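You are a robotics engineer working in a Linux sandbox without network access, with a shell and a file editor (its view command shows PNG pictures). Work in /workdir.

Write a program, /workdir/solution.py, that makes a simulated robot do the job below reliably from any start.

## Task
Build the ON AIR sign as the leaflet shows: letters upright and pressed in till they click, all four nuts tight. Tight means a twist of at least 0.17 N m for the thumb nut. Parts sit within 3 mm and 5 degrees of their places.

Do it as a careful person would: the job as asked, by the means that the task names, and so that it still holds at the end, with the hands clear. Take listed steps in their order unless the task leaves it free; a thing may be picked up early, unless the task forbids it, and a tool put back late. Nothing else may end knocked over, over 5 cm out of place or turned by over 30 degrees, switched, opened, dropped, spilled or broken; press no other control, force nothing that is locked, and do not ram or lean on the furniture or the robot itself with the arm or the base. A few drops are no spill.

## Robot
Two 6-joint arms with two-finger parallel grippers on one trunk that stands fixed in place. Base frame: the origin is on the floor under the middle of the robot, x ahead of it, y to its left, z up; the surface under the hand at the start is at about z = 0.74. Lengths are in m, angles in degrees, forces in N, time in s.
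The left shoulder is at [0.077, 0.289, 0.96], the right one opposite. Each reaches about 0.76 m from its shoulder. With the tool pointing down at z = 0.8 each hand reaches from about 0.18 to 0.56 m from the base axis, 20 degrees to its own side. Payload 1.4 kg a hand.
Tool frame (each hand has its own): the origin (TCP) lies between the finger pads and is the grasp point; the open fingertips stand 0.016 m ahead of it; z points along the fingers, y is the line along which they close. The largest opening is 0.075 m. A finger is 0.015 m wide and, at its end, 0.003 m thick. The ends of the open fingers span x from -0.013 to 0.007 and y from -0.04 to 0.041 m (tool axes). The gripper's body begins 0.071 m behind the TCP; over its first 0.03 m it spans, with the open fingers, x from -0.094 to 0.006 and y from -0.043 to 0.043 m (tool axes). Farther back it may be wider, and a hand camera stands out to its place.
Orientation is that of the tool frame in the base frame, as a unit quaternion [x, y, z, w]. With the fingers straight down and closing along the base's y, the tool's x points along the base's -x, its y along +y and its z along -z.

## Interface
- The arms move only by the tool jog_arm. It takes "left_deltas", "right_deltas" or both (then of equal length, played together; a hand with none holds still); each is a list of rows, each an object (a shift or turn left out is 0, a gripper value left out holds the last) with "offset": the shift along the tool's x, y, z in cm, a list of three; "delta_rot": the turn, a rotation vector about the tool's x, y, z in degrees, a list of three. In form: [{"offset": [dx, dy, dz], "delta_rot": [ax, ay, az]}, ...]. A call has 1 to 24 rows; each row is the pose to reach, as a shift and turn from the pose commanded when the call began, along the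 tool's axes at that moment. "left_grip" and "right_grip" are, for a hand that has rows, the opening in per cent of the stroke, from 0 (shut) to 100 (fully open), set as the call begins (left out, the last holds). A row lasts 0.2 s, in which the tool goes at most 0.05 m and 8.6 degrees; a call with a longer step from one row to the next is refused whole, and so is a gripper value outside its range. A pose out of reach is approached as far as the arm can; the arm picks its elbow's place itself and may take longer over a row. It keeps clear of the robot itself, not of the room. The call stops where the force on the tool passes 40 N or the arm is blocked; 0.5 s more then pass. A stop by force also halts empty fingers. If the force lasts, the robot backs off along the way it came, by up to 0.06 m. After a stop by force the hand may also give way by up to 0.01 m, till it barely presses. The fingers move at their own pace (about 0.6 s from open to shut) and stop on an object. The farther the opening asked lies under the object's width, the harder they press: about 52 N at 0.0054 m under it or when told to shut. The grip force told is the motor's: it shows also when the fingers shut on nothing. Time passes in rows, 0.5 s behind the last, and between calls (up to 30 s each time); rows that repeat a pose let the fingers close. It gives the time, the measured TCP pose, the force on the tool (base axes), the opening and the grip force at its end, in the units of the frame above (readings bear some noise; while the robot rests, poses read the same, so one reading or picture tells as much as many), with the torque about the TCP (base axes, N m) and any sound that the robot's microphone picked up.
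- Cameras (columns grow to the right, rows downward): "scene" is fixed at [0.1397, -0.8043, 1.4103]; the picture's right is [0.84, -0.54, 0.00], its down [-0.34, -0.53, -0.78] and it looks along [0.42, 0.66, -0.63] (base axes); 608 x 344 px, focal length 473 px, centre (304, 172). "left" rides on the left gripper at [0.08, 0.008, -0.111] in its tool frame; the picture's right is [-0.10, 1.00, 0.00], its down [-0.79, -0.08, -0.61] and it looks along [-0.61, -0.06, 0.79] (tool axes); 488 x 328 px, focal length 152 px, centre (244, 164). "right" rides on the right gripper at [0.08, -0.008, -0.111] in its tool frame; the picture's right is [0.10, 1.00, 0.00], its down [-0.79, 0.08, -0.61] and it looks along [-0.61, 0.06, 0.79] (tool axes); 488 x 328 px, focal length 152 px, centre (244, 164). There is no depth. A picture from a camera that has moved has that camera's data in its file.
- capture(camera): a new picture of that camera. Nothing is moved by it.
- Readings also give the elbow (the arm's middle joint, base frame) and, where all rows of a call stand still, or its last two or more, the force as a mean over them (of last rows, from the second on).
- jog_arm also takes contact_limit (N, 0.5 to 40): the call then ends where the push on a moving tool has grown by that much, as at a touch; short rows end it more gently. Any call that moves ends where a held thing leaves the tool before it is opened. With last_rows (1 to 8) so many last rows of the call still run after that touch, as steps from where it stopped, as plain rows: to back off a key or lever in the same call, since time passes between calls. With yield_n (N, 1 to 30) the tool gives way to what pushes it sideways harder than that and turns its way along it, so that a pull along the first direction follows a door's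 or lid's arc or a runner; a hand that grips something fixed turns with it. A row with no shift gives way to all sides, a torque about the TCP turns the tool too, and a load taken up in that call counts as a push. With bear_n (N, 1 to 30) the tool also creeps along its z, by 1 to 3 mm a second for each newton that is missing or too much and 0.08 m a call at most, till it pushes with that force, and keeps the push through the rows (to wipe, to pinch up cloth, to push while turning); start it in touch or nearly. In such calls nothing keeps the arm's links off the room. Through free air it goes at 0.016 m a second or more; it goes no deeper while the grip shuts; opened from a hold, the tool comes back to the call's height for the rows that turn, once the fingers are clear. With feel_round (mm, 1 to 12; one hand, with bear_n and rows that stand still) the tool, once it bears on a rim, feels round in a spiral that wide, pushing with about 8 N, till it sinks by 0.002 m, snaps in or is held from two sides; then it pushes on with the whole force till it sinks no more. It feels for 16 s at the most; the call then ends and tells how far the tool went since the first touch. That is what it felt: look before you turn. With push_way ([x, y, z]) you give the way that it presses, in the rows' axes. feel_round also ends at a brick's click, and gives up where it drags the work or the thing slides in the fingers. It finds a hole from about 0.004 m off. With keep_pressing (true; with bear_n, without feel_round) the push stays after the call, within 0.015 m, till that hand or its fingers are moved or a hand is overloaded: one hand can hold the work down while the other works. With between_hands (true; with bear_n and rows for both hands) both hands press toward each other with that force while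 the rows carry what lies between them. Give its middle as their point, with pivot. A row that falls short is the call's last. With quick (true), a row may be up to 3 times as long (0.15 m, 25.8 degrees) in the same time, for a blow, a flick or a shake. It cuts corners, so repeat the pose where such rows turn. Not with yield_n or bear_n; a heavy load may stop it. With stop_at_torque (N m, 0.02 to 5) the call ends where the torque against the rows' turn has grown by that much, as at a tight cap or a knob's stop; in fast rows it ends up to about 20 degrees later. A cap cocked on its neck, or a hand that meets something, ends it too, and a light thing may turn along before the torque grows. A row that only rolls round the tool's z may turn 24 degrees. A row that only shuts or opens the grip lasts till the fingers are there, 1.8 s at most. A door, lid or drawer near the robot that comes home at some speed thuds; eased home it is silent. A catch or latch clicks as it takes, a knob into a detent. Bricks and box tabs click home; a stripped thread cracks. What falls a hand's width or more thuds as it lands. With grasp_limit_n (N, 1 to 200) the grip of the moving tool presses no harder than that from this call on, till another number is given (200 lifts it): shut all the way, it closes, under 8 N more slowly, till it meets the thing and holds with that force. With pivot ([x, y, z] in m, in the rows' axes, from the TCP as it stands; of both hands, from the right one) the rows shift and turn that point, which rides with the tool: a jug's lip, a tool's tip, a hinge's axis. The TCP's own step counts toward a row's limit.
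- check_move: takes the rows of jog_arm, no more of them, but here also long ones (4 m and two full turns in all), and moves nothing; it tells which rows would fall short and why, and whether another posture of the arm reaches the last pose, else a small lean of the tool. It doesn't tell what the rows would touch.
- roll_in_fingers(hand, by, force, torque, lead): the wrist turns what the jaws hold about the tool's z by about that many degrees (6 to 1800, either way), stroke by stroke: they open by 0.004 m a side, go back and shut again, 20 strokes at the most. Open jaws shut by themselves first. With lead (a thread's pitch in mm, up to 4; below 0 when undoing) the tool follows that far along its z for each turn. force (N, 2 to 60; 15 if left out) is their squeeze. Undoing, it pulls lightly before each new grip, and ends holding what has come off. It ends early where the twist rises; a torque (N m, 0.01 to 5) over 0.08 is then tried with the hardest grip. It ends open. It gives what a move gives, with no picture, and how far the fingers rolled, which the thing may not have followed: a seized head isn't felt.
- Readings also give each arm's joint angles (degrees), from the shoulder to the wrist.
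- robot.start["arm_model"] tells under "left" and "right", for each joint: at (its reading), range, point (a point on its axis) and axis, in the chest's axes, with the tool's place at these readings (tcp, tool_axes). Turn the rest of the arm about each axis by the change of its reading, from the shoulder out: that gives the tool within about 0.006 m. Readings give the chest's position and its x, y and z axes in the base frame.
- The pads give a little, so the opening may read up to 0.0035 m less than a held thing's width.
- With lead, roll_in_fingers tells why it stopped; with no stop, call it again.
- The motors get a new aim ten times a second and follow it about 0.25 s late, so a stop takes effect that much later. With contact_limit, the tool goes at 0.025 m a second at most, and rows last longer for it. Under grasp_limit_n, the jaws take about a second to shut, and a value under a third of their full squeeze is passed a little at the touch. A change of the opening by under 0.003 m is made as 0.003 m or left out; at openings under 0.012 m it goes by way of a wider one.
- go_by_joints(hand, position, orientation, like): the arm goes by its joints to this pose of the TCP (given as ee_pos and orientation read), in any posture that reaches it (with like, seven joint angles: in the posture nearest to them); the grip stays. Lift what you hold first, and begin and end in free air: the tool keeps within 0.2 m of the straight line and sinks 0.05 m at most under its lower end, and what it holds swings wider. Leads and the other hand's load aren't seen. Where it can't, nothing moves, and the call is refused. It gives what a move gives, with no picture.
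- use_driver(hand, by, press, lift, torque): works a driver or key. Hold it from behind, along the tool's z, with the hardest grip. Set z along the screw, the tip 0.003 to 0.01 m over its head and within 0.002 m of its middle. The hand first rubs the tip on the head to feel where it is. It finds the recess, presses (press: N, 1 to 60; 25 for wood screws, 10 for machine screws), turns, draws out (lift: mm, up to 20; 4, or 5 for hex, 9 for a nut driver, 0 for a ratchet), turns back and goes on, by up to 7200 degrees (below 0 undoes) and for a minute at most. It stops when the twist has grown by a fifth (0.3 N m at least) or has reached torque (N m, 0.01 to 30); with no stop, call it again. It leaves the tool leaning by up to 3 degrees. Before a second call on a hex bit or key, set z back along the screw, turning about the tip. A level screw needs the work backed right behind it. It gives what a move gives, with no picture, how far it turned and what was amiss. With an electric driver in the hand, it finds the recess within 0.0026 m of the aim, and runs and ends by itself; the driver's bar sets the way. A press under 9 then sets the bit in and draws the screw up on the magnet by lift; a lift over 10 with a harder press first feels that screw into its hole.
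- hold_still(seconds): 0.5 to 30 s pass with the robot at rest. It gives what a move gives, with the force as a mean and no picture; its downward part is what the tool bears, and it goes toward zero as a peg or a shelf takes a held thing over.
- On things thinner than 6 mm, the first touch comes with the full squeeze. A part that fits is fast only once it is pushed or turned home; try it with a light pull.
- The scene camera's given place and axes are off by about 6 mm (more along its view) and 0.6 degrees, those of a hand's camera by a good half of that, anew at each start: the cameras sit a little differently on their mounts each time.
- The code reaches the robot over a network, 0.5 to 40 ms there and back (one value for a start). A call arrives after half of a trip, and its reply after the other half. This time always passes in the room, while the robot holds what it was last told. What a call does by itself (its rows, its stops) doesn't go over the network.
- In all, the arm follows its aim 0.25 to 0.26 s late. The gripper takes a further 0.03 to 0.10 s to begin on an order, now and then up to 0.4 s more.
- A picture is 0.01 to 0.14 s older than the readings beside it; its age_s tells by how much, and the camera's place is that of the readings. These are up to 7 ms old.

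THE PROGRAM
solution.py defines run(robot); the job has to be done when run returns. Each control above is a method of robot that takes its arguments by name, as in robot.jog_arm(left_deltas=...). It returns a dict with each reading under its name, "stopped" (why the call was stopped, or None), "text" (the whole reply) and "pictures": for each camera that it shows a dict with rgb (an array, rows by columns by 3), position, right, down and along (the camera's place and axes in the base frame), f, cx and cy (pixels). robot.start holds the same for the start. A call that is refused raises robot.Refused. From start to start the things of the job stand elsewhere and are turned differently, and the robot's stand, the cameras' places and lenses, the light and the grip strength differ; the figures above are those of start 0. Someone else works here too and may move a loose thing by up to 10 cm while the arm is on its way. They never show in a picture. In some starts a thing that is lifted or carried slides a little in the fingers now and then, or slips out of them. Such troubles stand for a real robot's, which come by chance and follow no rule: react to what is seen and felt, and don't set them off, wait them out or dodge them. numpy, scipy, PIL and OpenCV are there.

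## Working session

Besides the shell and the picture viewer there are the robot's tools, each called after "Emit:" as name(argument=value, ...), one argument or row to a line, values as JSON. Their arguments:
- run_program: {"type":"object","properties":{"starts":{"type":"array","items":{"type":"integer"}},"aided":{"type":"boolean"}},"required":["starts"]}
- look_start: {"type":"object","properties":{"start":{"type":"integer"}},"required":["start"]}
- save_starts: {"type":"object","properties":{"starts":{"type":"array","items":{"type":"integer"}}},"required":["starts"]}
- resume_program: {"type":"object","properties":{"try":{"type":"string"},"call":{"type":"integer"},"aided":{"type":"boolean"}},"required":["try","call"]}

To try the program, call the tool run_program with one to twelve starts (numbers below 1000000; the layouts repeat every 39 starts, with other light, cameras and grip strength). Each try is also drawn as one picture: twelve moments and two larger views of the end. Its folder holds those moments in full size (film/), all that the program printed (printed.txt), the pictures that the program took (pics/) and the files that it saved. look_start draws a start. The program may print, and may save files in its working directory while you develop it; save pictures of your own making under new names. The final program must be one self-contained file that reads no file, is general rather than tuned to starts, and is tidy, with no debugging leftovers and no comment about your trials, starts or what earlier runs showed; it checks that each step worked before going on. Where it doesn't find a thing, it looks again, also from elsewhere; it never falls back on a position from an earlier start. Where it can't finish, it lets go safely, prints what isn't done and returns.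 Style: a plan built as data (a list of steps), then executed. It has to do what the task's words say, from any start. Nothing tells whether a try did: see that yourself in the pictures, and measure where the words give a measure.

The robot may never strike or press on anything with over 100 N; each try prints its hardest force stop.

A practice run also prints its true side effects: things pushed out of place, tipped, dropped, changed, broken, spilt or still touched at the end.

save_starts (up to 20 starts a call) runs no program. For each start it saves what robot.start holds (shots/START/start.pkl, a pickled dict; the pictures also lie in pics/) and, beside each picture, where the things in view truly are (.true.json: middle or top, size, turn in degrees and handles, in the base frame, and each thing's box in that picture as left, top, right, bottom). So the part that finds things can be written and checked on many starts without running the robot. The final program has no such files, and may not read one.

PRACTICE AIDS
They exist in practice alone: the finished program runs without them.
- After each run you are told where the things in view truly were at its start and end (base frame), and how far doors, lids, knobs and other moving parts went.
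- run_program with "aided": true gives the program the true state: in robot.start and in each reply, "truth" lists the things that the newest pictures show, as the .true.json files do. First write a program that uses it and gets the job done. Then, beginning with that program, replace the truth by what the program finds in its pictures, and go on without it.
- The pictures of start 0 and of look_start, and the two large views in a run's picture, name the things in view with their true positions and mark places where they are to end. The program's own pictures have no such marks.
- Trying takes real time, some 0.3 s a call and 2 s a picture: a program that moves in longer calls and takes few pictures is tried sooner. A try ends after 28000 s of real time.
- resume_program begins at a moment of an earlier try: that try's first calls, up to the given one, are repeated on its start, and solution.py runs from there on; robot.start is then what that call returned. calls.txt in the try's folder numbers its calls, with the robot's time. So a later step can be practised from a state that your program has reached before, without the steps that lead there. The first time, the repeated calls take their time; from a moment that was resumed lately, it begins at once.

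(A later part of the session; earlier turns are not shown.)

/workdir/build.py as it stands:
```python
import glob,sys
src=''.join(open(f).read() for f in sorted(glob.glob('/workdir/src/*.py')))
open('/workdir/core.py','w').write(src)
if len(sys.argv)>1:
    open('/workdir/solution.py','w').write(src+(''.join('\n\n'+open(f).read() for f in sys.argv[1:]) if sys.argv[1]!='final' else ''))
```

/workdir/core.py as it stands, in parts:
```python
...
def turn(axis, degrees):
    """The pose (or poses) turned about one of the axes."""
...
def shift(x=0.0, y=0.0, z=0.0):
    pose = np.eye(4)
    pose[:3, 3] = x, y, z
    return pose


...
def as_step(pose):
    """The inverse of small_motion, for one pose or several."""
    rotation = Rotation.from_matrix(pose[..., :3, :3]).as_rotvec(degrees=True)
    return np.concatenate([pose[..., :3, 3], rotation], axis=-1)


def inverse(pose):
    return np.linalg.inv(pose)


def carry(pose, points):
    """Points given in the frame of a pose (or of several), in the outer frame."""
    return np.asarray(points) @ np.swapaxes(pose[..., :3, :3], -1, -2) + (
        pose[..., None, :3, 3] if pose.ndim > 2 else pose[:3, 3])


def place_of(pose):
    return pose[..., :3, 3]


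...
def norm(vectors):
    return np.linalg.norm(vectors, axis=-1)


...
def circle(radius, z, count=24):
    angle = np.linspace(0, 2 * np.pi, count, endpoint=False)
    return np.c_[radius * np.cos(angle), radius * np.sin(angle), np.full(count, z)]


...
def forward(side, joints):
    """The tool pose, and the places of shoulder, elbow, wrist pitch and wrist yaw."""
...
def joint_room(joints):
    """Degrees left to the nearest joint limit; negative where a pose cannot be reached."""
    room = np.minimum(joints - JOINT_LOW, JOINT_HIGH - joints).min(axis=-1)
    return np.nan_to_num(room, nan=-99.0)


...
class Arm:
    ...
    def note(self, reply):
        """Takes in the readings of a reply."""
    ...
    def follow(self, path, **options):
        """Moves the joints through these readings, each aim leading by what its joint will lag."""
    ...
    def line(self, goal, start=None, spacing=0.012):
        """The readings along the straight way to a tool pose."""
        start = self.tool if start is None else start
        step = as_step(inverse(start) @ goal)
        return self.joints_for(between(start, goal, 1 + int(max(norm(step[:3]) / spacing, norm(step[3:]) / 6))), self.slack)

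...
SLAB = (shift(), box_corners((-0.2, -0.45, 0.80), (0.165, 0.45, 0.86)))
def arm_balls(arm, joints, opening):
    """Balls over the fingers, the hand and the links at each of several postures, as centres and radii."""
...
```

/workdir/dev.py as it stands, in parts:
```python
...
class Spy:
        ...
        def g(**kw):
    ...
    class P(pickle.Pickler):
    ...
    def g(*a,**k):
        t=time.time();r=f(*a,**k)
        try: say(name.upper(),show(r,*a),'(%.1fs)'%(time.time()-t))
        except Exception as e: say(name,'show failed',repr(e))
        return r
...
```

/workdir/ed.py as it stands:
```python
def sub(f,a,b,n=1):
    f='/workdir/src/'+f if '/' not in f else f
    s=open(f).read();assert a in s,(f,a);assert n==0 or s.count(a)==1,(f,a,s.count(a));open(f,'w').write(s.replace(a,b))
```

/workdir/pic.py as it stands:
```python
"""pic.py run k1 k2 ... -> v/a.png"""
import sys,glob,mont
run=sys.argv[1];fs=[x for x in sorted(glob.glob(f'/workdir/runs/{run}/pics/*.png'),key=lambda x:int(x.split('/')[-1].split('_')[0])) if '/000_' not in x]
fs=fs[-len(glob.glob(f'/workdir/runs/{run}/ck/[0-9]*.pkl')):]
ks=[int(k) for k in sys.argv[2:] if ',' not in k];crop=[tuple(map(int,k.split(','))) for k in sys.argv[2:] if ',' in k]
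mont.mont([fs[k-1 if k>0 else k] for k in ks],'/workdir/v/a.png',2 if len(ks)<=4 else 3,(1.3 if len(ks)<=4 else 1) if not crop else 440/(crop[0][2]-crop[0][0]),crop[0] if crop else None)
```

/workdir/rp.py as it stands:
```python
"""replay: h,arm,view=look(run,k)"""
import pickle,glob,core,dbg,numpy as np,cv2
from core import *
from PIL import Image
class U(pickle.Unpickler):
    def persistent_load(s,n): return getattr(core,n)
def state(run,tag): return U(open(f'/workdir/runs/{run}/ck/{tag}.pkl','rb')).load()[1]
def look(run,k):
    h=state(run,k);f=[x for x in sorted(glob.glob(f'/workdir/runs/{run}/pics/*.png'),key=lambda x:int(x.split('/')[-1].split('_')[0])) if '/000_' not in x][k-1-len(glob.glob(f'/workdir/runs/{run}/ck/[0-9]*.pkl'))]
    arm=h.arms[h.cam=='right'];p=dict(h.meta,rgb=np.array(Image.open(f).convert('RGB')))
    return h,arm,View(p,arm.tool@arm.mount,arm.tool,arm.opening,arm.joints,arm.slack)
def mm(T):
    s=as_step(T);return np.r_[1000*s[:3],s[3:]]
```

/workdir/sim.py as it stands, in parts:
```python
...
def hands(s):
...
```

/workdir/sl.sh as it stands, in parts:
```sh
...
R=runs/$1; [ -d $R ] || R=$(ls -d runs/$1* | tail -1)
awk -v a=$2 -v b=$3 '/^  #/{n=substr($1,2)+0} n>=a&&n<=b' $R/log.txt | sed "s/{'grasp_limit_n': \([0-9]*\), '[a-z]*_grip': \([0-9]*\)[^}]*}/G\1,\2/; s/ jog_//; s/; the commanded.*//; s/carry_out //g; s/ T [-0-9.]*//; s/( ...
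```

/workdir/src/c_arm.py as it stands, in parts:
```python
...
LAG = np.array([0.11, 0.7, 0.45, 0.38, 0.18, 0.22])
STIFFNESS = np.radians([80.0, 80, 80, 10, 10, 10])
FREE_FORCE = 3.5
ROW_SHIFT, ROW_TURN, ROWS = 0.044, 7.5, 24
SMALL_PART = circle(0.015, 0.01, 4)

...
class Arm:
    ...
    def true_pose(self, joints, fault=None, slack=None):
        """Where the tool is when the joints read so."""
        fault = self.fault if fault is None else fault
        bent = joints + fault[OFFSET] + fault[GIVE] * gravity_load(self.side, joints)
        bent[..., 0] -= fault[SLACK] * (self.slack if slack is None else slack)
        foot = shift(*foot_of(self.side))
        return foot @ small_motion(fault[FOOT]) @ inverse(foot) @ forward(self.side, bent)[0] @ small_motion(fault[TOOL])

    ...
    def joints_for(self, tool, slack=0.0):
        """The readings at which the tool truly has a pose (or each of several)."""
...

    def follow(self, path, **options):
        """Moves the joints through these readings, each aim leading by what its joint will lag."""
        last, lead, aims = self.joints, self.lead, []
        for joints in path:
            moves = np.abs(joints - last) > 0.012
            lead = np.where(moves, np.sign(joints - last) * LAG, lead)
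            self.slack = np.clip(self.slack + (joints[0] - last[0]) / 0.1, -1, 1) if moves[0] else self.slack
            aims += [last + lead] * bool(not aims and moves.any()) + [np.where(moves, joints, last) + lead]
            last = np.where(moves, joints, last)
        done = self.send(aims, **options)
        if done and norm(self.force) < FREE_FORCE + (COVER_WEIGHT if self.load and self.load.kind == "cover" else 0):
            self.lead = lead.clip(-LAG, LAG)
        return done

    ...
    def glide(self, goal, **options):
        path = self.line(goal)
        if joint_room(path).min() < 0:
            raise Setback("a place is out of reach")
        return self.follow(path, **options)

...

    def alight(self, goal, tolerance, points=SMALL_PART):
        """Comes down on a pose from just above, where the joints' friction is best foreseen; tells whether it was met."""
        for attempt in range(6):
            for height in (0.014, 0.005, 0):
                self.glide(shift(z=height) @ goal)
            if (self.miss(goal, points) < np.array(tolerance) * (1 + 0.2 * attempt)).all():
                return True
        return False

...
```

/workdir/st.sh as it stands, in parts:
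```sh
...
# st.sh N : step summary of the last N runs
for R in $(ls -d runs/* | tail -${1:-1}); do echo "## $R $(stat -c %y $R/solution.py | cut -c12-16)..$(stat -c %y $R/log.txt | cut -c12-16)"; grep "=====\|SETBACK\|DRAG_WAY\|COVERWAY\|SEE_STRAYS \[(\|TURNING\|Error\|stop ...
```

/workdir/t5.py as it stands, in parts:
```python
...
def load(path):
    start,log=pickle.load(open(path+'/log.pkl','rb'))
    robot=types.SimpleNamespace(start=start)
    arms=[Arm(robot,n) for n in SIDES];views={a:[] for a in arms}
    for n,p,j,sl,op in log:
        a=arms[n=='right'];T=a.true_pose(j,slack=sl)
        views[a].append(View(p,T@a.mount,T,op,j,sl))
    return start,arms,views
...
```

```bash
cd /workdir && python3 -c "
from rp import *
np.set_printoptions(precision=2,suppress=True,linewidth=220)
for k in (77,78,87):
    h=state('054_start9',k);a=h.arms[1];print(a.joints,a.lead)
print(a.reply['text'])
print({k:v for k,v in a.reply.items() if k not in('text','truth','pictures')})
"
```

```text
[ 33.59  68.14  32.82  79.28  83.88 107.13] [ 0.05 -0.77  0.24 -0.06 -0.49  0.24]
[ 33.43  69.59  31.17  80.18  83.39 106.68] [ 0.11  0.7  -0.45  0.38  0.18 -0.22]
[40.92 65.3  35.58 80.08 88.09 54.23] [ 0.11 -0.7   0.45 -0.38 -0.18  0.22]
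time_s: 732.9
left_ee_pos: [0.2629, 0.4133, 0.9273]
left_orientation: [-0.006, 1.0, -0.013, 0.004]
left_wrist_force: [0.6, 0.0, 0.1]
left_ft_torque: [0.02, -0.01, -0.01]
left_gripper_width: 0.0601
left_grip_force: 0.0
left_joint angles: [-25.7, 1.5, 0.0, 115.1, 63.7, 88.5, -25.0]
left_elbow: [0.0839, 0.312, 1.2241]
right_ee_pos: [0.3972, 0.0469, 0.8444]
right_orientation: [0.116, 0.993, 0.005, -0.018]
right_wrist_force: [2.0, 2.0, 0.0]
right_ft_torque: [-0.02, 0.04, 0.05]
right_gripper_width: 0.016
right_grip_force: 29.6
right_joint angles: [40.9, 65.4, 0.0, 35.4, 80.2, 88.2, 54.3]
right_elbow: [0.256, -0.13, 1.07]
right joints allow a turn about the tool's z of: [60.0, -10.0]
chest position: [-0.0, -0.0001, 0.9599]
chest axes: [[1.0, 0.0, 0.0], [0.0, 1.0, 0.0], [0.0, 0.0, 1.0]]
stops so far: 1, the hardest at 40 N
{'stopped': None, 'time_s': 732.9, 'left_ee_pos': [0.2629, 0.4133, 0.9273], 'left_orientation': [-0.006, 1.0, -0.013, 0.004], 'left_wrist_force': [0.6, 0.0, 0.1], 'left_ft_torque': [0.02, -0.01, -0.01], 'left_gripper_width': 0.0601, 'left_grip_force': 0.0, 'left_joint angles': [-25.7, 1.5, 0.0, 115.1, 63.7, 88.5, -25.0], 'left_elbow': [0.0839, 0.312, 1.2241], 'right_ee_pos': [0.3972, 0.0469, 0.8444], 'right_orientation': [0.116, 0.993, 0.005, -0.018], 'right_wrist_force': [2.0, 2.0, 0.0], 'right_ft_torque': [-0.02, 0.04, 0.05], 'right_gripper_width': 0.016, 'right_grip_force': 29.6, 'right_joint angles': [40.9, 65.4, 0.0, 35.4, 80.2, 88.2, 54.3], 'right_elbow': [0.256, -0.13, 1.07], "right joints allow a turn about the tool's z of": [60.0, -10.0], 'chest position': [-0.0, -0.0001, 0.9599], 'chest axes': [[1.0, 0.0, 0.0], [0.0, 1.0, 0.0], [0.0, 0.0, 1.0]], 'stops so far': '1, the hardest at 40 N'}
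```

```bash
cd /workdir && grep -n "STEP\|SETBACK" runs/054_start5/log.txt | cut -c1-120; awk '/STEP 5/{f=1} f' runs/054_start5/log.txt | sed "s/{'grasp_limit_n': \([0-9]*\), '[a-z]*_grip': \([0-9]*\)[^}]*}/G\1,\2/; s/ jog_//; s/ T [-0-9.]*//" | tr -s ' ' | head -36 | cut -c1-160; python3 -c "
from rp import *
np.set_printoptions(precision=2,suppress=True,linewidth=220)
import glob
for f in sorted(glob.glob('runs/054_start5/ck/r*.pkl')):
    h=state('054_start5',f.split('/')[-1][:-4]);print(f,[(a.joints) for a in h.arms])
"
```

```text
1:=====STEP 0 find the case and the parts cpu 0 real 0 sim 0.0
43:=====STEP 1 press in the letter O cpu 23 real 110 sim 62.0
133:=====STEP 2 press in the letter N cpu 25 real 177 sim 170.4
142:SETBACK the N cannot be taken so < g pick find <lambda> twin_for
284:=====STEP 3 press in the letter A cpu 44 real 291 sim 340.5
356:=====STEP 4 press in the letter I cpu 47 real 344 sim 411.3
514:SETBACK the I does not go onto its place < carry_out carry_out fit_letter g lower
620:=====STEP 5 press in the letter R cpu 63 real 551 sim 690.9
647:SETBACK the arm does not come to its place < fetch g pick g take
730:SETBACK nothing was felt where something should be < fetch g pick g touch_down
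780:SETBACK nothing was felt where something should be < fetch g pick g touch_down
830:SETBACK nothing was felt where something should be < fetch g pick g touch_down
880:SETBACK nothing was felt where something should be < fetch g pick g touch_down
=====STEP 5 press in the letter R cpu 63 real 551 sim 690.9
CHECKPOINT s5 498
 #499 694.0 r n=13 [204.4 162.2 807.8] F [-1.4, -3.6, -0.1] w 0.0 
 #500 695.3 r n=1 G200,93 [203.3 162. 805.2] F [-0.35, -0.31, 0.44] w 0.07 
 #501 capture 88
LOOK case [ 0.55 0.18 -1.4 0.1 ] (0.5s)
 #502 697.9 r n=7 [205.9 165.7 766.6] F [0.3, -0.1, 0.5] w 0.07 
 #503 699.2 r n=4 [208.6 165.4 761.5] F [0.68, 3.53, 2.67] w 0.07 
TOUCH_DOWN rise 1.3 (0.6s)
 #504 700.5 r n=4 [207.5 164. 783.9] F [0.6, 2.4, 0.6] w 0.07 
 #505 701.6 r n=3 [207.4 164.6 774.2] F [-1.4, -2.3, 0.8] w 0.07 
 #506 702.8 r n=3 [204.7 156.5 763.6] F [1.1, 1.4, 0.1] w 0.07 
 #507 704.1 r n=4 [207.8 162.9 786.8] F [-0.8, -0.3, -1.0] w 0.07 
 #508 704.8 r n=4 [207.1 163.1 783.1] F [-0.1, 0.9, 0.7] w 0.07 right hand out of reach, approached as far as the arm can: row 1 (row 1: the arm would meet the 
 #509 705.5 r n=4 [205.8 160.9 778.5] F [-0.7, 0.5, 0.1] w 0.07 right hand out of reach, approached as far as the arm can: row 1 (row 1: the arm would meet the 
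 #510 706.3 r n=3 [205.8 160.8 778.4] F [0.0, 1.1, -0.5] w 0.07 right hand out of reach, approached as far as the arm can: row 1 (row 1: the arm would meet the 
 #511 707.0 r n=3 [205.8 160.8 778.4] F [1.6, 1.8, 0.0] w 0.07 right hand out of reach, approached as far as the arm can: row 1 (row 1: the arm would meet the r
 #512 707.7 r n=3 [205.7 160.8 778.4] F [-0.1, 0.8, -0.6] w 0.07 right hand out of reach, approached as far as the arm can: row 1 (row 1: the arm would meet the
 #513 708.4 r n=3 [205.7 160.8 778.4] F [0.2, 1.6, 0.8] w 0.07 right hand out of reach, approached as far as the arm can: row 1 (row 1: the arm would meet the r
 #514 709.2 r n=3 [205.7 160.8 778.4] F [0.5, 1.8, -0.7] w 0.07 right hand out of reach, approached as far as the arm can: row 1 (row 1: the arm would meet the 
 #515 709.9 r n=3 [205.7 160.8 778.4] F [0.6, 1.7, -1.1] w 0.07 right hand out of reach, approached as far as the arm can: row 1 (row 1: the arm would meet the 
 #516 710.8 r n=3 [205.9 162.5 783.6] F [-0.6, 0.1, -0.3] w 0.07 right hand out of reach, approached as far as the arm can: row 2 (row 2: the arm would meet the
 #517 711.5 r n=3 [205.9 162.5 783.6] F [0.4, 0.0, -1.3] w 0.07 right hand out of reach, approached as far as the arm can: row 1 (row 1: the arm would meet the 
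 #518 712.3 r n=4 [206. 162.6 783.7] F [0.1, -0.4, -0.6] w 0.07 right hand out of reach, approached as far as the arm can: row 1 (row 1: the arm would meet the 
 #519 713.0 r n=3 [206. 162.6 783.7] F [0.3, -0.3, -0.5] w 0.07 right hand out of reach, approached as far as the arm can: row 1 (row 1: the arm would meet the 
 #520 713.7 r n=3 [206. 162.6 783.7] F [0.0, -0.4, -0.1] w 0.07 right hand out of reach, approached as far as the arm can: row 1 (row 1: the arm would meet the 
 #521 714.4 r n=4 [206. 162.7 783.8] F [-0.4, 0.5, -1.2] w 0.07 right hand out of reach, approached as far as the arm can: row 1 (row 1: the arm would meet the 
SETBACK the arm does not come to its place < fetch g pick g take
CHECKPOINT r521 521
 #522 719.8 r n=24 [ 281.7 -430.5 933.5] F [0.0, -0.3, 0.3] w 0.07 
 #523 720.7 r n=2 [ 281.5 -430.8 933.5] F [0.69, -0.52, 0.16] w 0.07 
 #524 722.0 l n=4 [277.3 420.6 928.3] F [0.23, -0.15, -1.14] w 0.0571 
 #525 capture 89
LOOK case [ 0.79 -1.01 -0.22 -0.11] (0.6s)
 #526 724.3 l n=8 [460.7 443.9 917.1] F [-2.66, -0.59, -0.31] w 0.0571 
 #527 capture 90
runs/054_start5/ck/r119.pkl [array([ 21.81,  58.11,  45.32,  68.04, 101.96,  53.58]), array([-25.27,   1.96, 113.06,  60.56,  91.37, -24.18])]
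runs/054_start5/ck/r421.pkl [array([ 56.3 ,  66.8 ,  43.74,  54.74,  81.23, -25.52]), array([-26.13,   1.16, 114.49,  59.81,  91.27, -24.69])]
runs/054_start5/ck/r521.pkl [array([-23.97,   5.78, 111.02,  63.42,  90.96, -21.33]), array([69.34, 70.55, 38.7 , 69.97, 87.94, 28.03])]
runs/054_start5/ck/r579.pkl [array([-24.55,   5.26, 111.07,  64.21,  91.35, -21.68]), array([ 68.93,  44.24,  81.3 ,  48.4 ,  90.  , -19.77])]
runs/054_start5/ck/r612.pkl [array([-24.65,   4.97, 111.17,  63.94,  91.28, -21.44]), array([ 68.6 ,  44.76,  82.39,  48.67,  90.51, -19.88])]
runs/054_start5/ck/r645.pkl [array([-24.33,   5.09, 110.89,  64.07,  91.64, -21.35]), array([ 68.75,  45.62,  81.95,  47.08,  90.43, -19.56])]
```

```bash
cd /workdir && grep "#508 " runs/054_start5/log.txt | cut -c80-700; grep -h "out of reach" runs/05*/log.txt | sed 's/.*out of reach//' | cut -c1-200 | sed 's/row [0-9]*//g' | sort | uniq -c | sort -rn | head; awk '/#566/{f=1} f' runs/054_start5/log.txt | sed "s/{'grasp_limit_n': \([0-9]*\), '[a-z]*_grip': \([0-9]*\)[^}]*}/G\1,\2/; s/ jog_//; s/ T [-0-9.]*//" | tr -s ' ' | head -24 | cut -c1-200; python3 pic.py 054_start5 88; python3 - <<E
from PIL import Image
import glob
fs=sorted(glob.glob('/workdir/runs/054_start5/film/*'));print(fs[-3:])
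E
```

```text
right hand out of reach, approached as far as the arm can: row 1 (row 1: the arm would meet the robot's body; short by 0.003 m and 0.0 degrees)
     12 , approached as far as the arm can:  (: the arm would meet the robot's body; short by 0.008 m and 1.0 degrees)
      7 , approached as far as the arm can:  (: the arm would meet the robot's body; short by 0.007 m and 1.0 degrees)
      2 , approached as far as the arm can:  (: the arm would meet the robot's body; short by 0.009 m and 1.0 degrees)
      2 , approached as far as the arm can:  (: the arm would meet the robot's body; short by 0.005 m and 1.0 degrees)
      2 , approached as far as the arm can:  (: the arm would meet the robot's body; short by 0.003 m and 0.0 degrees)
      1 , approached as far as the arm can:  (: the arm would meet the robot's body; short by 0.017 m and 1.0 degrees)
      1 , approached as far as the arm can:  (: the arm would meet the robot's body; short by 0.013 m and 0.0 degrees)
      1 , approached as far as the arm can:  (: the arm would meet the robot's body; short by 0.01 m and 1.0 degrees)
      1 , approached as far as the arm can:  (: the arm would meet the robot's body; short by 0.006 m and 1.0 degrees)
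      1 , approached as far as the arm can:  (: the arm would meet the robot's body; short by 0.004 m and 1.0 degrees)
 #566 791.6 l n=23 [236.7 59.6 783.9] F [0.6, 1.3, 0.2] w 0.0512 
 #567 capture 103
LOOK case [-0.51 -0.17 -0.48 -0.25] held R [-4.97 -0.5 23.45] in case [-150.44 -105.29 19.69] lean 0.3 true [-149.12 -107.21 19. ] 1 (0.5s)
 #568 793.1 l n=4 [236.5 57.7 769.2] F [0.2, -0.1, 0.1] w 0.0512 
 #569 794.4 l n=4 [236. 60.4 764.1] F [-1.54, 0.58, 3.34] w 0.0512 
TOUCH_DOWN rise 6.1 (0.9s)
 #570 795.3 l n=2 [236. 60.4 764.1] F [-0.72, 0.78, 3.03] w 0.0512 
 #571 796.2 l n=1 G200,93 [236.6 58.9 763.1] F [-0.41, 0.13, 1.29] w 0.07 
 #572 797.8 l n=5 [239.4 56.4 792. ] F [-0.8, 1.0, -0.3] w 0.07 
 #573 801.9 l n=18 [276.5 421.1 928.5] F [1.09, 0.9, 0.11] w 0.07 
 #574 806.4 r n=20 [224.8 88.1 812.3] F [-1.37, -1.79, 0.48] w 0.07 
 #575 capture 104
LOOK case [ 0.16 0.79 -0.89 0.1 ] (0.4s)
 #576 807.8 r n=7 [225.9 89.1 812.4] F [-0.6, -0.1, 0.6] w 0.07 right hand out of reach, approached as far as the arm can: row 1 (row 1: the arm would meet the robot's body; short by 0.005 m and 1.0 d
 #577 808.6 r n=8 [225.8 89.1 812.3] F [-0.4, -0.2, 0.3] w 0.07 right hand out of reach, approached as far as the arm can: row 1 (row 1: the arm would meet the robot's body; short by 0.008 m and 1.0 d
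 #578 809.3 r n=9 [225.8 89. 812.2] F [-0.9, -0.7, 0.9] w 0.07 right hand out of reach, approached as far as the arm can: row 1 (row 1: the arm would meet the robot's body; short by 0.007 m and 1.0 de
 #579 810.0 r n=9 [225.8 89. 812.2] F [-0.5, 0.3, 0.1] w 0.07 right hand out of reach, approached as far as the arm can: row 1 (row 1: the arm would meet the robot's body; short by 0.007 m and 1.0 deg
SETBACK nothing was felt where something should be < fetch g pick g touch_down
CHECKPOINT r579 579
 #580 814.5 r n=20 [ 278.7 -430.6 930. ] F [1.44, -0.84, 0.58] w 0.07 
 #581 815.9 l n=4 [278.9 420.4 927.8] F [-1.05, -0.73, -0.84] w 0.07 
 #582 capture 105
LOOK case [ 1.63 -0.1 -0.03 -0.13] (0.5s)
 #583 818.1 l n=8 [463. 442.1 916.3] F [-2.19, -0.77, -0.38] w 0.07 
['/workdir/runs/054_start5/film/09_724s.png', '/workdir/runs/054_start5/film/10_864s.png', '/workdir/runs/054_start5/film/11_987s.png']
```

```bash
cd /workdir && python3 -c "
from rp import *
np.set_printoptions(precision=3,suppress=True,linewidth=220)
for t in ('r521','r579'):
    h=state('054_start5',t);a=h.arms[1]
    a.fault=a.fault*0
    c,r,_=arm_balls(a,a.joints[None],a.opening);c=c[0]
    out=np.maximum(SLAB[1][0]-c,c-SLAB[1][-1]);g=norm(out.clip(0))-r
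    for i in np.argsort(g)[:3]: print(t,g[i],c[i],r[i],carry(inverse(a.tool),c[i]))
    print(c[-7:])
"; cat x9.py | head -20
```

```text
r521 -0.004628921409484849 [0.165 0.2   0.841] 0.0050999999999999995 [ 0.006  0.057 -0.055]
r521 -0.003033967235222192 [0.166 0.199 0.828] 0.00445 [ 0.006  0.055 -0.042]
r521 0.000519208101291072 [0.169 0.195 0.816] 0.00385 [ 0.006  0.05  -0.03 ]
[[ 0.258  0.226  0.95 ]
 [ 0.243  0.187  1.024]
 [ 0.226  0.14   1.029]
 [ 0.208  0.093  1.033]
 [ 0.19   0.046  1.038]
 [ 0.173 -0.001  1.043]
 [ 0.155 -0.048  1.048]]
r579 -0.0005247498967029919 [0.167 0.079 0.864] 0.0050999999999999995 [ 0.006  0.057 -0.055]
r579 -0.0003126684857191102 [0.169 0.08  0.851] 0.00445 [ 0.006  0.055 -0.042]
r579 -0.0001049044397413339 [0.169 0.09  0.852] 0.00445 [-0.004  0.055 -0.042]
[[ 0.235  0.154  0.986]
 [ 0.218  0.109  1.056]
 [ 0.201  0.065  1.074]
 [ 0.184  0.022  1.093]
 [ 0.167 -0.022  1.112]
 [ 0.15  -0.066  1.13 ]
 [ 0.133 -0.109  1.149]]
def run(robot):
    def fix(h): h.bench.turned={};h.withdraw()
    go_on(robot,'036_start4/ck/seated',11,fix)
```

View /workdir/runs/054_start5/film/10_864s.png

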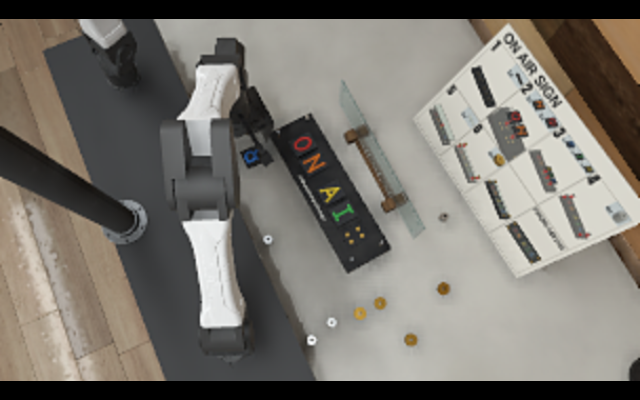

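```bash
cd /workdir && cat > z16.py <<'E'
from rp import *
import re,sys
np.set_printoptions(precision=0,suppress=True,linewidth=220)
rows=[]
for R in sorted(glob.glob('runs/05[2-9]_*')):
    run=R.split('/')[1];pics=[];calls=0
    for l in open(R+'/log.txt'):
        m=re.match(r'  #\d+ capture (\d+)',l)
        if m: pics.append(int(m[1]))
        elif l.startswith('  #'): calls+=1
        if l.startswith('PICK'): pics=[];calls=0
        if (l.startswith('LOWER') or 'does not go onto' in l) and pics:
            try: h=state(run,pics[-1])
            except Exception as e: continue
            a=h.arms[h.cam=='right']
            if a.load: rows.append((a.joints[2],len(pics)-1,calls,a.load.kind,run,a.joints))
rows.sort(key=lambda r:r[0])
for lo,hi in((0,30),(30,35),(35,40),(40,45),(45,50),(50,60),(60,70),(70,85),(85,200)):
    r=[x for x in rows if lo<=x[0]<hi]
    if r: print(lo,hi,len(r),'pecks %.1f calls %.0f'%(np.mean([x[1] for x in r]),np.mean([x[2] for x in r])),' '.join(f'{x[3][0]}{x[1]}' for x in r))
E
python3 z16.py
```

```text
0 30 1 pecks 3.0 calls 34 s3
30 35 1 pecks 1.0 calls 15 s1
35 40 3 pecks 3.0 calls 36 I1 s7 I1
40 45 11 pecks 2.7 calls 31 n1 N1 A3 I11 I1 A4 n3 n3 A1 N0 n2
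45 50 10 pecks 2.2 calls 27 N4 s3 A1 s1 n4 O1 I2 s1 A3 s2
50 60 17 pecks 4.8 calls 31 A1 O1 A2 O4 n2 s1 O7 I23 I2 A1 R5 s1 A2 N1 N4 N2 O23
60 70 17 pecks 2.7 calls 29 n1 R5 n2 n3 N1 n2 O1 s1 N4 O4 n11 A2 s2 I1 n1 N4 N1
70 85 25 pecks 2.3 calls 22 N18 s3 s1 s1 n5 n1 R1 A1 s2 N2 O2 O1 O1 O1 s1 s1 n2 O2 O4 I1 s1 O2 s1 s2 N1
85 200 18 pecks 1.9 calls 19 N1 s1 s1 I2 n1 R1 s2 I1 s1 n1 R11 R1 s1 A3 s1 R1 A3 R2
```

```bash
cd /workdir && head -c 1500 e5.py; echo ....; head -c 1500 e6.py; ls runs | head -30 | tr '\n' ' '
```

```text
from ed import sub
sub('a_geometry.py','''STUD_RADIUS = 0.003
''','''STUD_RADIUS = 0.003
THREAD_START, THREAD_PITCH = 0.052, 0.001
''')
sub('a_geometry.py','NUT_SEAT = COVER_SEAT + COVER_THICKNESS','NUT_SEAT = 0.046')
sub('c_arm.py','''        self.reply = reply
''','''        self.twist = reply[self.name + "_ft_torque"][Z]
        self.reply = reply
''')
sub('d_bench.py','''        self.fitted = []
''','''        self.fitted = []
        self.turned = {}
''')
sub('f_hands.py','''    def gaps(self, arm, joints, opening, but=None):''','''    def look_round(self):
        """Looks at the case, the stand and the loose parts afresh from all the lookouts."""
        views = []
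        for arm in self.arms:
            for place in LOOKOUTS:
                self.travel(arm, lookout(arm, *place))
                views.append((arm, self.look(arm)[0]))
            self.rest(arm)
        views = [arm.aim_view(view) for arm, view in views]
        if self.bench.cover_in_stand:
            self.bench.see_stand(views)
        for view in views:
            self.bench.see_parts(view)

    def withdraw(self):
        """Sets down what the hands still hold, and takes them to rest, the upper one first."""
        for arm in sorted(self.arms, key=lambda arm: -arm.tool[2, 3]):
            if arm.load and not arm.holds_load():
                arm.load = None
            if arm.load and arm.load.kind != "cover":
                self.set_aside(arm)
            if not arm.load:
                self....
from ed import sub
sub('d_bench.py','''    """A loose part on the table, the sharpness of the view that told its pose, and how often it was seen."""
    kind: str
    pose: np.ndarray
    sharpness: float
''','''    """A part, the sharpness of the view that told its pose, and how often it was seen. A fitted part's
    pose is in the case's frame."""
    kind: str
    pose: np.ndarray
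    sharpness: float = 0.0
''')
sub('d_bench.py','''        self.turned = {}
''','')
sub('d_bench.py','''        return [kind for kind, _ in self.fitted if kind in POCKETS]
''','''        return [part.kind for part in self.fitted if part.kind in POCKETS]

    def fitted_at(self, kind, seat):
        return next((part for part in self.fitted if part.kind == kind and flat_gap(part.pose, seat) < 0.01), None)
''')
sub('d_bench.py','''[(self.case @ seat, shape_of(kind)) for kind, seat in self.fitted]''','''[(self.case @ part.pose, shape_of(part.kind)) for part in self.fitted if part is not but]''')
sub('d_bench.py','''[carry(self.case @ seat, shape_of(kind)) for kind, seat in self.fitted if kind in RINGS]''','''[carry(self.case @ part.pose, shape_of(part.kind)) for part in self.fitted if part.kind in RINGS]''')
sub('d_bench.py','''        found += [ring for kind in RINGS for ring in find_rings(view, kind, clear_of_tiles)]
''','''        wanted = [kind for kind in RINGS if sum(part.kind == kind for part in self.fitted) < len(STUDS)]
        found += [ring for kind in wanted for ring in find_rings(view,002_start1 004_start0 005_start0 005_start4 006_start29 006_start4 007_start4 008_start29 009_start12 010_start12 011_start12 012_start12 013_start12 014_start12 015_start12 016_start0 016_start10 016_start13 016_start24 016_start25 016_start35 017_start4 018_start4 019_start4 020_start4 021_start4 022_start4 023_start4 024_start4 025_start4 
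```

```bash
cd /workdir && cat > y1.py <<'E'
def run(robot):
    arm=Arm(robot,'right');rec=[]
    def go(tag,a,b,n=1,rest=2):
        s=as_step(inverse(forward(-1,a)[0])@forward(-1,np.vstack([np.linspace(a,b,n+1)[1:]]+[b]*rest))[0])
        r=arm.note(robot.jog_arm(right_deltas=[{"offset":list(100*x[:3]),"delta_rot":list(x[3:])} for x in s]))
        rec.append((tag,b.copy(),arm.joints.copy(),arm.force.copy(),np.array(r['right_ft_torque']),np.array(r['right_joint angles']),r['stopped'] or 'out of' in r['text']))
    for q in ([0,55,33,85,88,60],[0,45,55,75,88,40],[0,25,88,65,88,0]):
        q=np.array(q,float);arm.follow([q]);q=arm.joints+arm.lead
        d=np.array([1,-1.2,1,1,1,1.])
        for i in range(8):
            go('up',q,q+2.5*d,2,1);go('down',q+2.5*d,q,2,2)
        for i in range(8):
            go('up',q,q+2.5*d,2,1);go('slow',q+2.5*d,q,12,2)
        for step,n in((.08,30),(.4,16)):
            for i in range(n): go(f'ramp{step}',q,q-step*d);q=q-step*d
    pickle.dump(rec,open('rec.pkl','wb'))
E
python3 build.py dev.py y1.py
```

```text
(no output)
```

Emit:
run_program(
  starts=[9],
)

```text
start 9: the program ran to its end; ended at 327 s after 237 calls; force stops 0; side effects: none; picture: runs/055_start9/film.png
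truly, at the start (base frame, m): sign case middle [0.426, -0.118, 0.768], turned -90.0 degrees; spacer sleeve middle [0.497, -0.473, 0.75], turned -176.0 degrees; spacer sleeve middle [0.308, -0.23, 0.75], turned 129.0 degrees; spacer sleeve middle [0.44, -0.391, 0.75], turned -98.0 degrees; spacer sleeve middle [0.325, -0.355, 0.75], turned -9.0 degrees; clear cover middle [0.581, -0.168, 0.802], turned -91.0 degrees; red letter tile middle [0.587, 0.172, 0.749], turned -142.0 degrees; orange letter tile middle [0.36, 0.124, 0.749], turned 126.0 degrees; yellow letter tile middle [0.307, -0.023, 0.749], turned 65.0 degrees; green letter tile middle [0.337, 0.268, 0.749], turned -148.0 degrees; blue letter tile middle [0.498, 0.135, 0.749], turned 103.0 degrees; thumb nut middle [0.371, -0.477, 0.747], turned -56.0 degrees; thumb nut middle [0.637, -0.362, 0.747], turned -43.0 degrees; thumb nut middle [0.294, -0.404, 0.747], turned 103.0 degrees; thumb nut middle [0.461, -0.586, 0.747], turned 154.0 degrees; cover stand middle [0.581, -0.168, 0.752], turned -91.0 degrees
truly, at the end (base frame, m): sign case middle [0.426, -0.118, 0.768], turned -90.0 degrees; spacer sleeve middle [0.497, -0.473, 0.75], turned -176.0 degrees; spacer sleeve middle [0.308, -0.23, 0.75], turned 129.0 degrees; spacer sleeve middle [0.44, -0.391, 0.75], turned -98.0 degrees; spacer sleeve middle [0.325, -0.355, 0.75], turned -9.0 degrees; clear cover middle [0.581, -0.168, 0.802], turned -91.0 degrees; red letter tile middle [0.587, 0.172, 0.749], turned -142.0 degrees; orange letter tile middle [0.36, 0.124, 0.749], turned 126.0 degrees; yellow letter tile middle [0.307, -0.023, 0.749], turned 65.0 degrees; green letter tile middle [0.337, 0.268, 0.749], turned -148.0 degrees; blue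 letter tile middle [0.498, 0.135, 0.749], turned 103.0 degrees; thumb nut middle [0.371, -0.477, 0.747], turned -56.0 degrees; thumb nut middle [0.637, -0.362, 0.747], turned -43.0 degrees; thumb nut middle [0.294, -0.404, 0.747], turned 103.0 degrees; thumb nut middle [0.461, -0.586, 0.747], turned 154.0 degrees; cover stand middle [0.581, -0.168, 0.752], turned -91.0 degrees
```

```bash
cd /workdir && cat > z17.py <<'E'
from core import *
import pickle,matplotlib;matplotlib.use('Agg');import matplotlib.pyplot as P
np.set_printoptions(precision=2,suppress=True,linewidth=220)
rec=pickle.load(open('runs/055_start9/rec.pkl','rb'));n=len(rec)//3
fig,ax=P.subplots(3,2,figsize=(15,10))
for k in range(3):
    r=rec[k*n:(k+1)*n];A=np.array([x[1] for x in r]);Q=np.array([x[2] for x in r]);T=np.array([x[0] for x in r])
    for t in('down','slow'):
        p=place_of(forward(-1,Q[T==t])[0])*1000
        print(k,t,'joint sd',Q[T==t].std(0),'pos sd',p.std(0),any(x[6] for x in r))
    m=np.array([t.startswith('ramp') for t in T]);e=(Q-A)[m]
    for j in range(6): ax[k,0].plot(e[:,j]-e[0,j]+j,'.-')
    m=(T=='down')|(T=='slow');e=(Q-A)[m]
    for j in range(6): ax[k,1].plot(e[:,j]-e[0,j]+j,'.-')
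P.tight_layout();P.savefig('v/a.png',dpi=75)
E
python3 z17.py
```

```text
Traceback (most recent call last):
  File "/workdir/z17.py", line 2, in <module>
    import pickle,matplotlib;matplotlib.use('Agg');import matplotlib.pyplot as P
    ^^^^^^^^^^^^^^^^^^^^^^^^
ModuleNotFoundError: No module named 'matplotlib'
```

View /workdir/v/a.png

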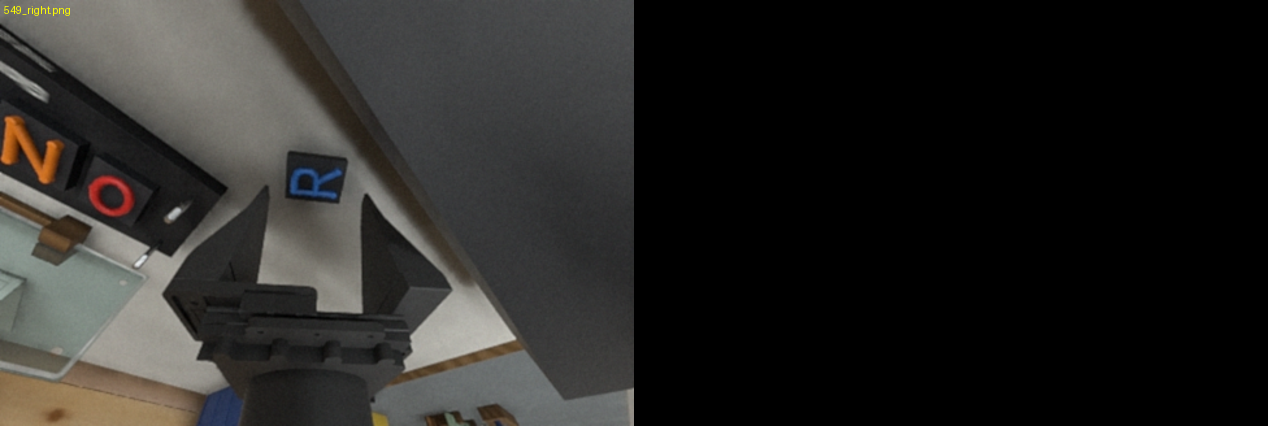

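```bash
cd /workdir && cat > z17.py <<'E'
from core import *
import pickle
np.set_printoptions(precision=2,suppress=True,linewidth=220)
rec=pickle.load(open('runs/055_start9/rec.pkl','rb'));n=len(rec)//3
im=np.full((900,1200,3),255,np.uint8)
def plot(e,x0,y0,dx):
    for j in range(6):
        y=y0+25+j*48;cv2.line(im,(x0,y),(x0+dx*len(e),y),(210,210,210))
        p=np.c_[x0+dx*np.arange(len(e)),y-40*(e[:,j]-np.median(e[:,j]))].astype(np.int32)
        cv2.polylines(im,[p],False,[(0,0,0),(200,0,0),(0,150,0),(0,0,200),(0,140,200),(160,0,160)][j]);[cv2.circle(im,tuple(map(int,a)),2,(0,0,0),-1) for a in p]
for k in range(3):
    r=rec[k*n:(k+1)*n];A=np.array([x[1] for x in r]);Q=np.array([x[2] for x in r]);T=np.array([x[0] for x in r])
    for t in('down','slow'):
        p=place_of(forward(-1,Q[T==t])[0])*1000
        print(k,t,'joint sd',Q[T==t].std(0),'pos sd',p.std(0),any(x[6] for x in r))
    plot((Q-A)[np.array([t.startswith('ramp') for t in T])],10,300*k,16);plot((Q-A)[(T=='down')|(T=='slow')],800,300*k,22)
cv2.imwrite('v/a.png',im)
E
python3 z17.py
```

```text
0 down joint sd [0.09 0.41 1.   0.66 0.03 0.14] pos sd [0.87 0.84 1.2 ] False
0 slow joint sd [0.05 0.56 1.18 0.7  0.12 0.16] pos sd [0.76 0.55 1.87] False
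1 down joint sd [0.09 0.33 0.6  0.29 0.13 0.09] pos sd [1.25 0.87 0.68] False
1 slow joint sd [0.13 0.19 0.36 0.22 0.14 0.2 ] pos sd [0.9  0.8  0.56] False
2 down joint sd [0.1  0.3  0.41 0.3  0.1  0.1 ] pos sd [0.75 0.52 0.8 ] False
2 slow joint sd [0.08 0.1  0.12 0.16 0.06 0.14] pos sd [0.72 0.47 0.6 ] False
```

View /workdir/v/a.png

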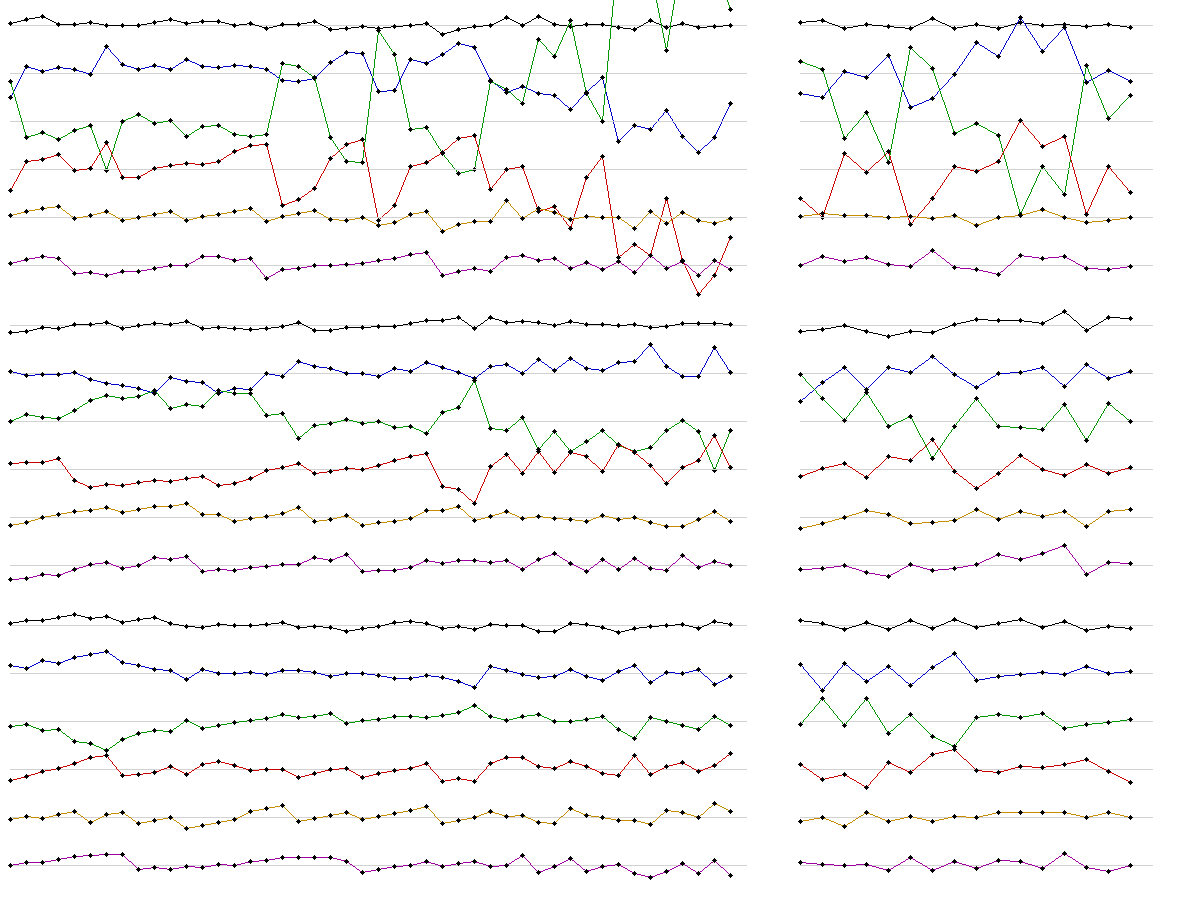

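```bash
cd /workdir && cp -r src src_054 && python3 - <<'E'
from ed import sub
sub('c_arm.py','''    def follow(self, path, **options):
        """Moves the joints through these readings, each aim leading by what its joint will lag."""''','''    def follow(self, path, trust=1.0, **options):
        """Moves the joints through these readings, each aim leading by what its joint will lag. `trust` is the
        share of the remaining error that is put down to bias, and so is allowed for from now on."""''')
sub('c_arm.py','''            self.lead = lead.clip(-LAG, LAG)
''','''            self.lead += trust * (lead.clip(-LAG, LAG) - self.lead)
''')
sub('c_arm.py','''    def alight(self,''','''    def above(self, goal, height, point):
        """The posture above a tool pose, rocked slightly about a point, from which shoulder, elbow and wrist
        all have some way to go. A joint that barely moves sticks, and spoils the landing."""
        joints = self.joints_for(goal, self.slack)
        pivot, rocks = shift(*point) @ turn(Z, -self.side * joints[0]), np.linspace(-3, 3, 25)
        starts = self.joints_for(shift(z=height) @ pivot @ turn(Y, rocks) @ inverse(pivot) @ goal, self.slack)
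        scatter = AIM_SCATTER * norm(np.nan_to_num([self.joints_for(shift(*step) @ goal) - joints for step in -1e-4 * np.eye(3)]).T) / 1e-4
        margins = (np.abs(starts - joints) / scatter)[:, 1:4].min(axis=1)
        return starts[np.argmax(np.where(joint_room(starts) > 1, margins.clip(max=5) - 0.5 * np.abs(rocks), -np.inf))]

    def alight(self,''')
sub('c_arm.py','FREE_FORCE = 3.5\n','FREE_FORCE = 3.5\nAIM_SCATTER = 0.00085\n')
E
cat > y1.py <<'E'
def run(robot):
    arm=Arm(robot,'right');rec=[];rng=np.random.default_rng(int(robot.start['right_ee_pos'][0]*1e4))
    for q3 in (31,36,42,50,62,80,100):
        while 1:
            q=np.array([rng.uniform(-15,25),rng.uniform(0,75),q3,0,90,rng.uniform(-80,80)]);q[3]=180-q[1]-q[2]-rng.choice([0,0,5,12])
            T=arm.true_pose(q)
            if .885<T[2,3]<.9 and joint_room(q)>4: break
        P=carry(T,(0,0,.02));R=turn(Z,-q[0])[:3,:3]
        for v in 'ABCD':
            arm.follow([q+np.array([4,-8,6,-5,3,4])]);arm.follow([arm.joints_for(shift(z=.03)@T)])
            for k in range(6):
                if v=='A':
                    for h in(.014,.005,0): arm.glide(shift(z=h)@T)
                else:
                    arm.follow([arm.joints_for(shift(z=.014)@T) if v=='C' else arm.above(T,.014,P)],trust=0)
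                    arm.follow([arm.joints_for(T,arm.slack)],trust=max(.3,1/(k+1.5)),pace=1 if v=='D' else .15,rest=2)
                rec.append((q3,v,k,1000*R@(carry(arm.tool,(0,0,.02))-P),arm.lead.copy(),arm.force.copy()))
    pickle.dump(rec,open('rec.pkl','wb'))
E
python3 build.py dev.py y1.py; python3 - <<'E'
from sim import *
h=hands(0);arm=h.arms[1];rng=np.random.default_rng(0)
for q3 in (31,36,42,50,62,80,100):
    for i in range(20000):
        q=np.array([rng.uniform(-15,25),rng.uniform(0,75),q3,0,90,rng.uniform(-80,80)]);q[3]=180-q[1]-q[2]-rng.choice([0,0,5,12])
        T=arm.true_pose(q)
        if .885<T[2,3]<.9 and joint_room(q)>4: break
    print(i,q,arm.above(T,.014,carry(T,(0,0,.02)))-q,arm.joints_for(shift(z=.014)@T)-q)
E
```

```text
85 [12.4 61.8 31.  75.2 90.  63.5] [ -0.    3.4 -10.    6.6  -0.   -0. ] [ -0.    3.4 -10.    6.6  -0.   -0. ]
185 [-11.9  57.7  36.   81.3  90.  -60.3] [ 0.   2.  -7.1  5.1  0.   0. ] [ 0.   2.  -7.1  5.1  0.   0. ]
2 [ 5.9 55.7 42.  70.3 90.   5. ] [-0.   2.3 -7.5  5.8 -0.  -0. ] [-0.   1.  -5.   4.1 -0.  -0. ]
4 [ 22.4  51.4  50.   73.6  90.  -21.2] [-0.   1.8 -6.4  5.4 -0.  -0. ] [-0.   0.4 -3.9  3.5 -0.  -0. ]
36 [-12.5  45.1  62.   72.9  90.  -56.6] [ 0.   1.3 -5.3  5.  -0.   0. ] [ 0.  -0.1 -2.9  3.1 -0.   0. ]
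17 [18.  33.9 80.  61.1 90.  46.4] [-0.  -1.  -1.6  2.1 -0.  -0. ] [-0.  -0.5 -2.4  2.9 -0.  -0. ]
14 [ 10.7  20.2 100.   59.8  90.   32.9] [-0.  -1.  -1.9  2.7  0.  -0. ] [-0.  -0.8 -2.2  3.   0.  -0. ]
```

```bash
cd /workdir && sed -i "s/Arm(robot,'right')/Arm(robot,'left')/; s/.885<T\[2,3\]<.9/.81<T[2,3]<.84/; s/rng.uniform(-15,25)/rng.uniform(-15,5)/; s/turn(Z,-q\[0\])/turn(Z,q[0])/; s/rng.uniform(0,75)/rng.uniform(0,85)/; s/int(robot.start\['right_ee_pos'\]\[0\]\*1e4)/int(robot.start['pictures']['left']['rgb'].sum())/" y1.py && python3 build.py dev.py y1.py
```

```text
(no output)
```

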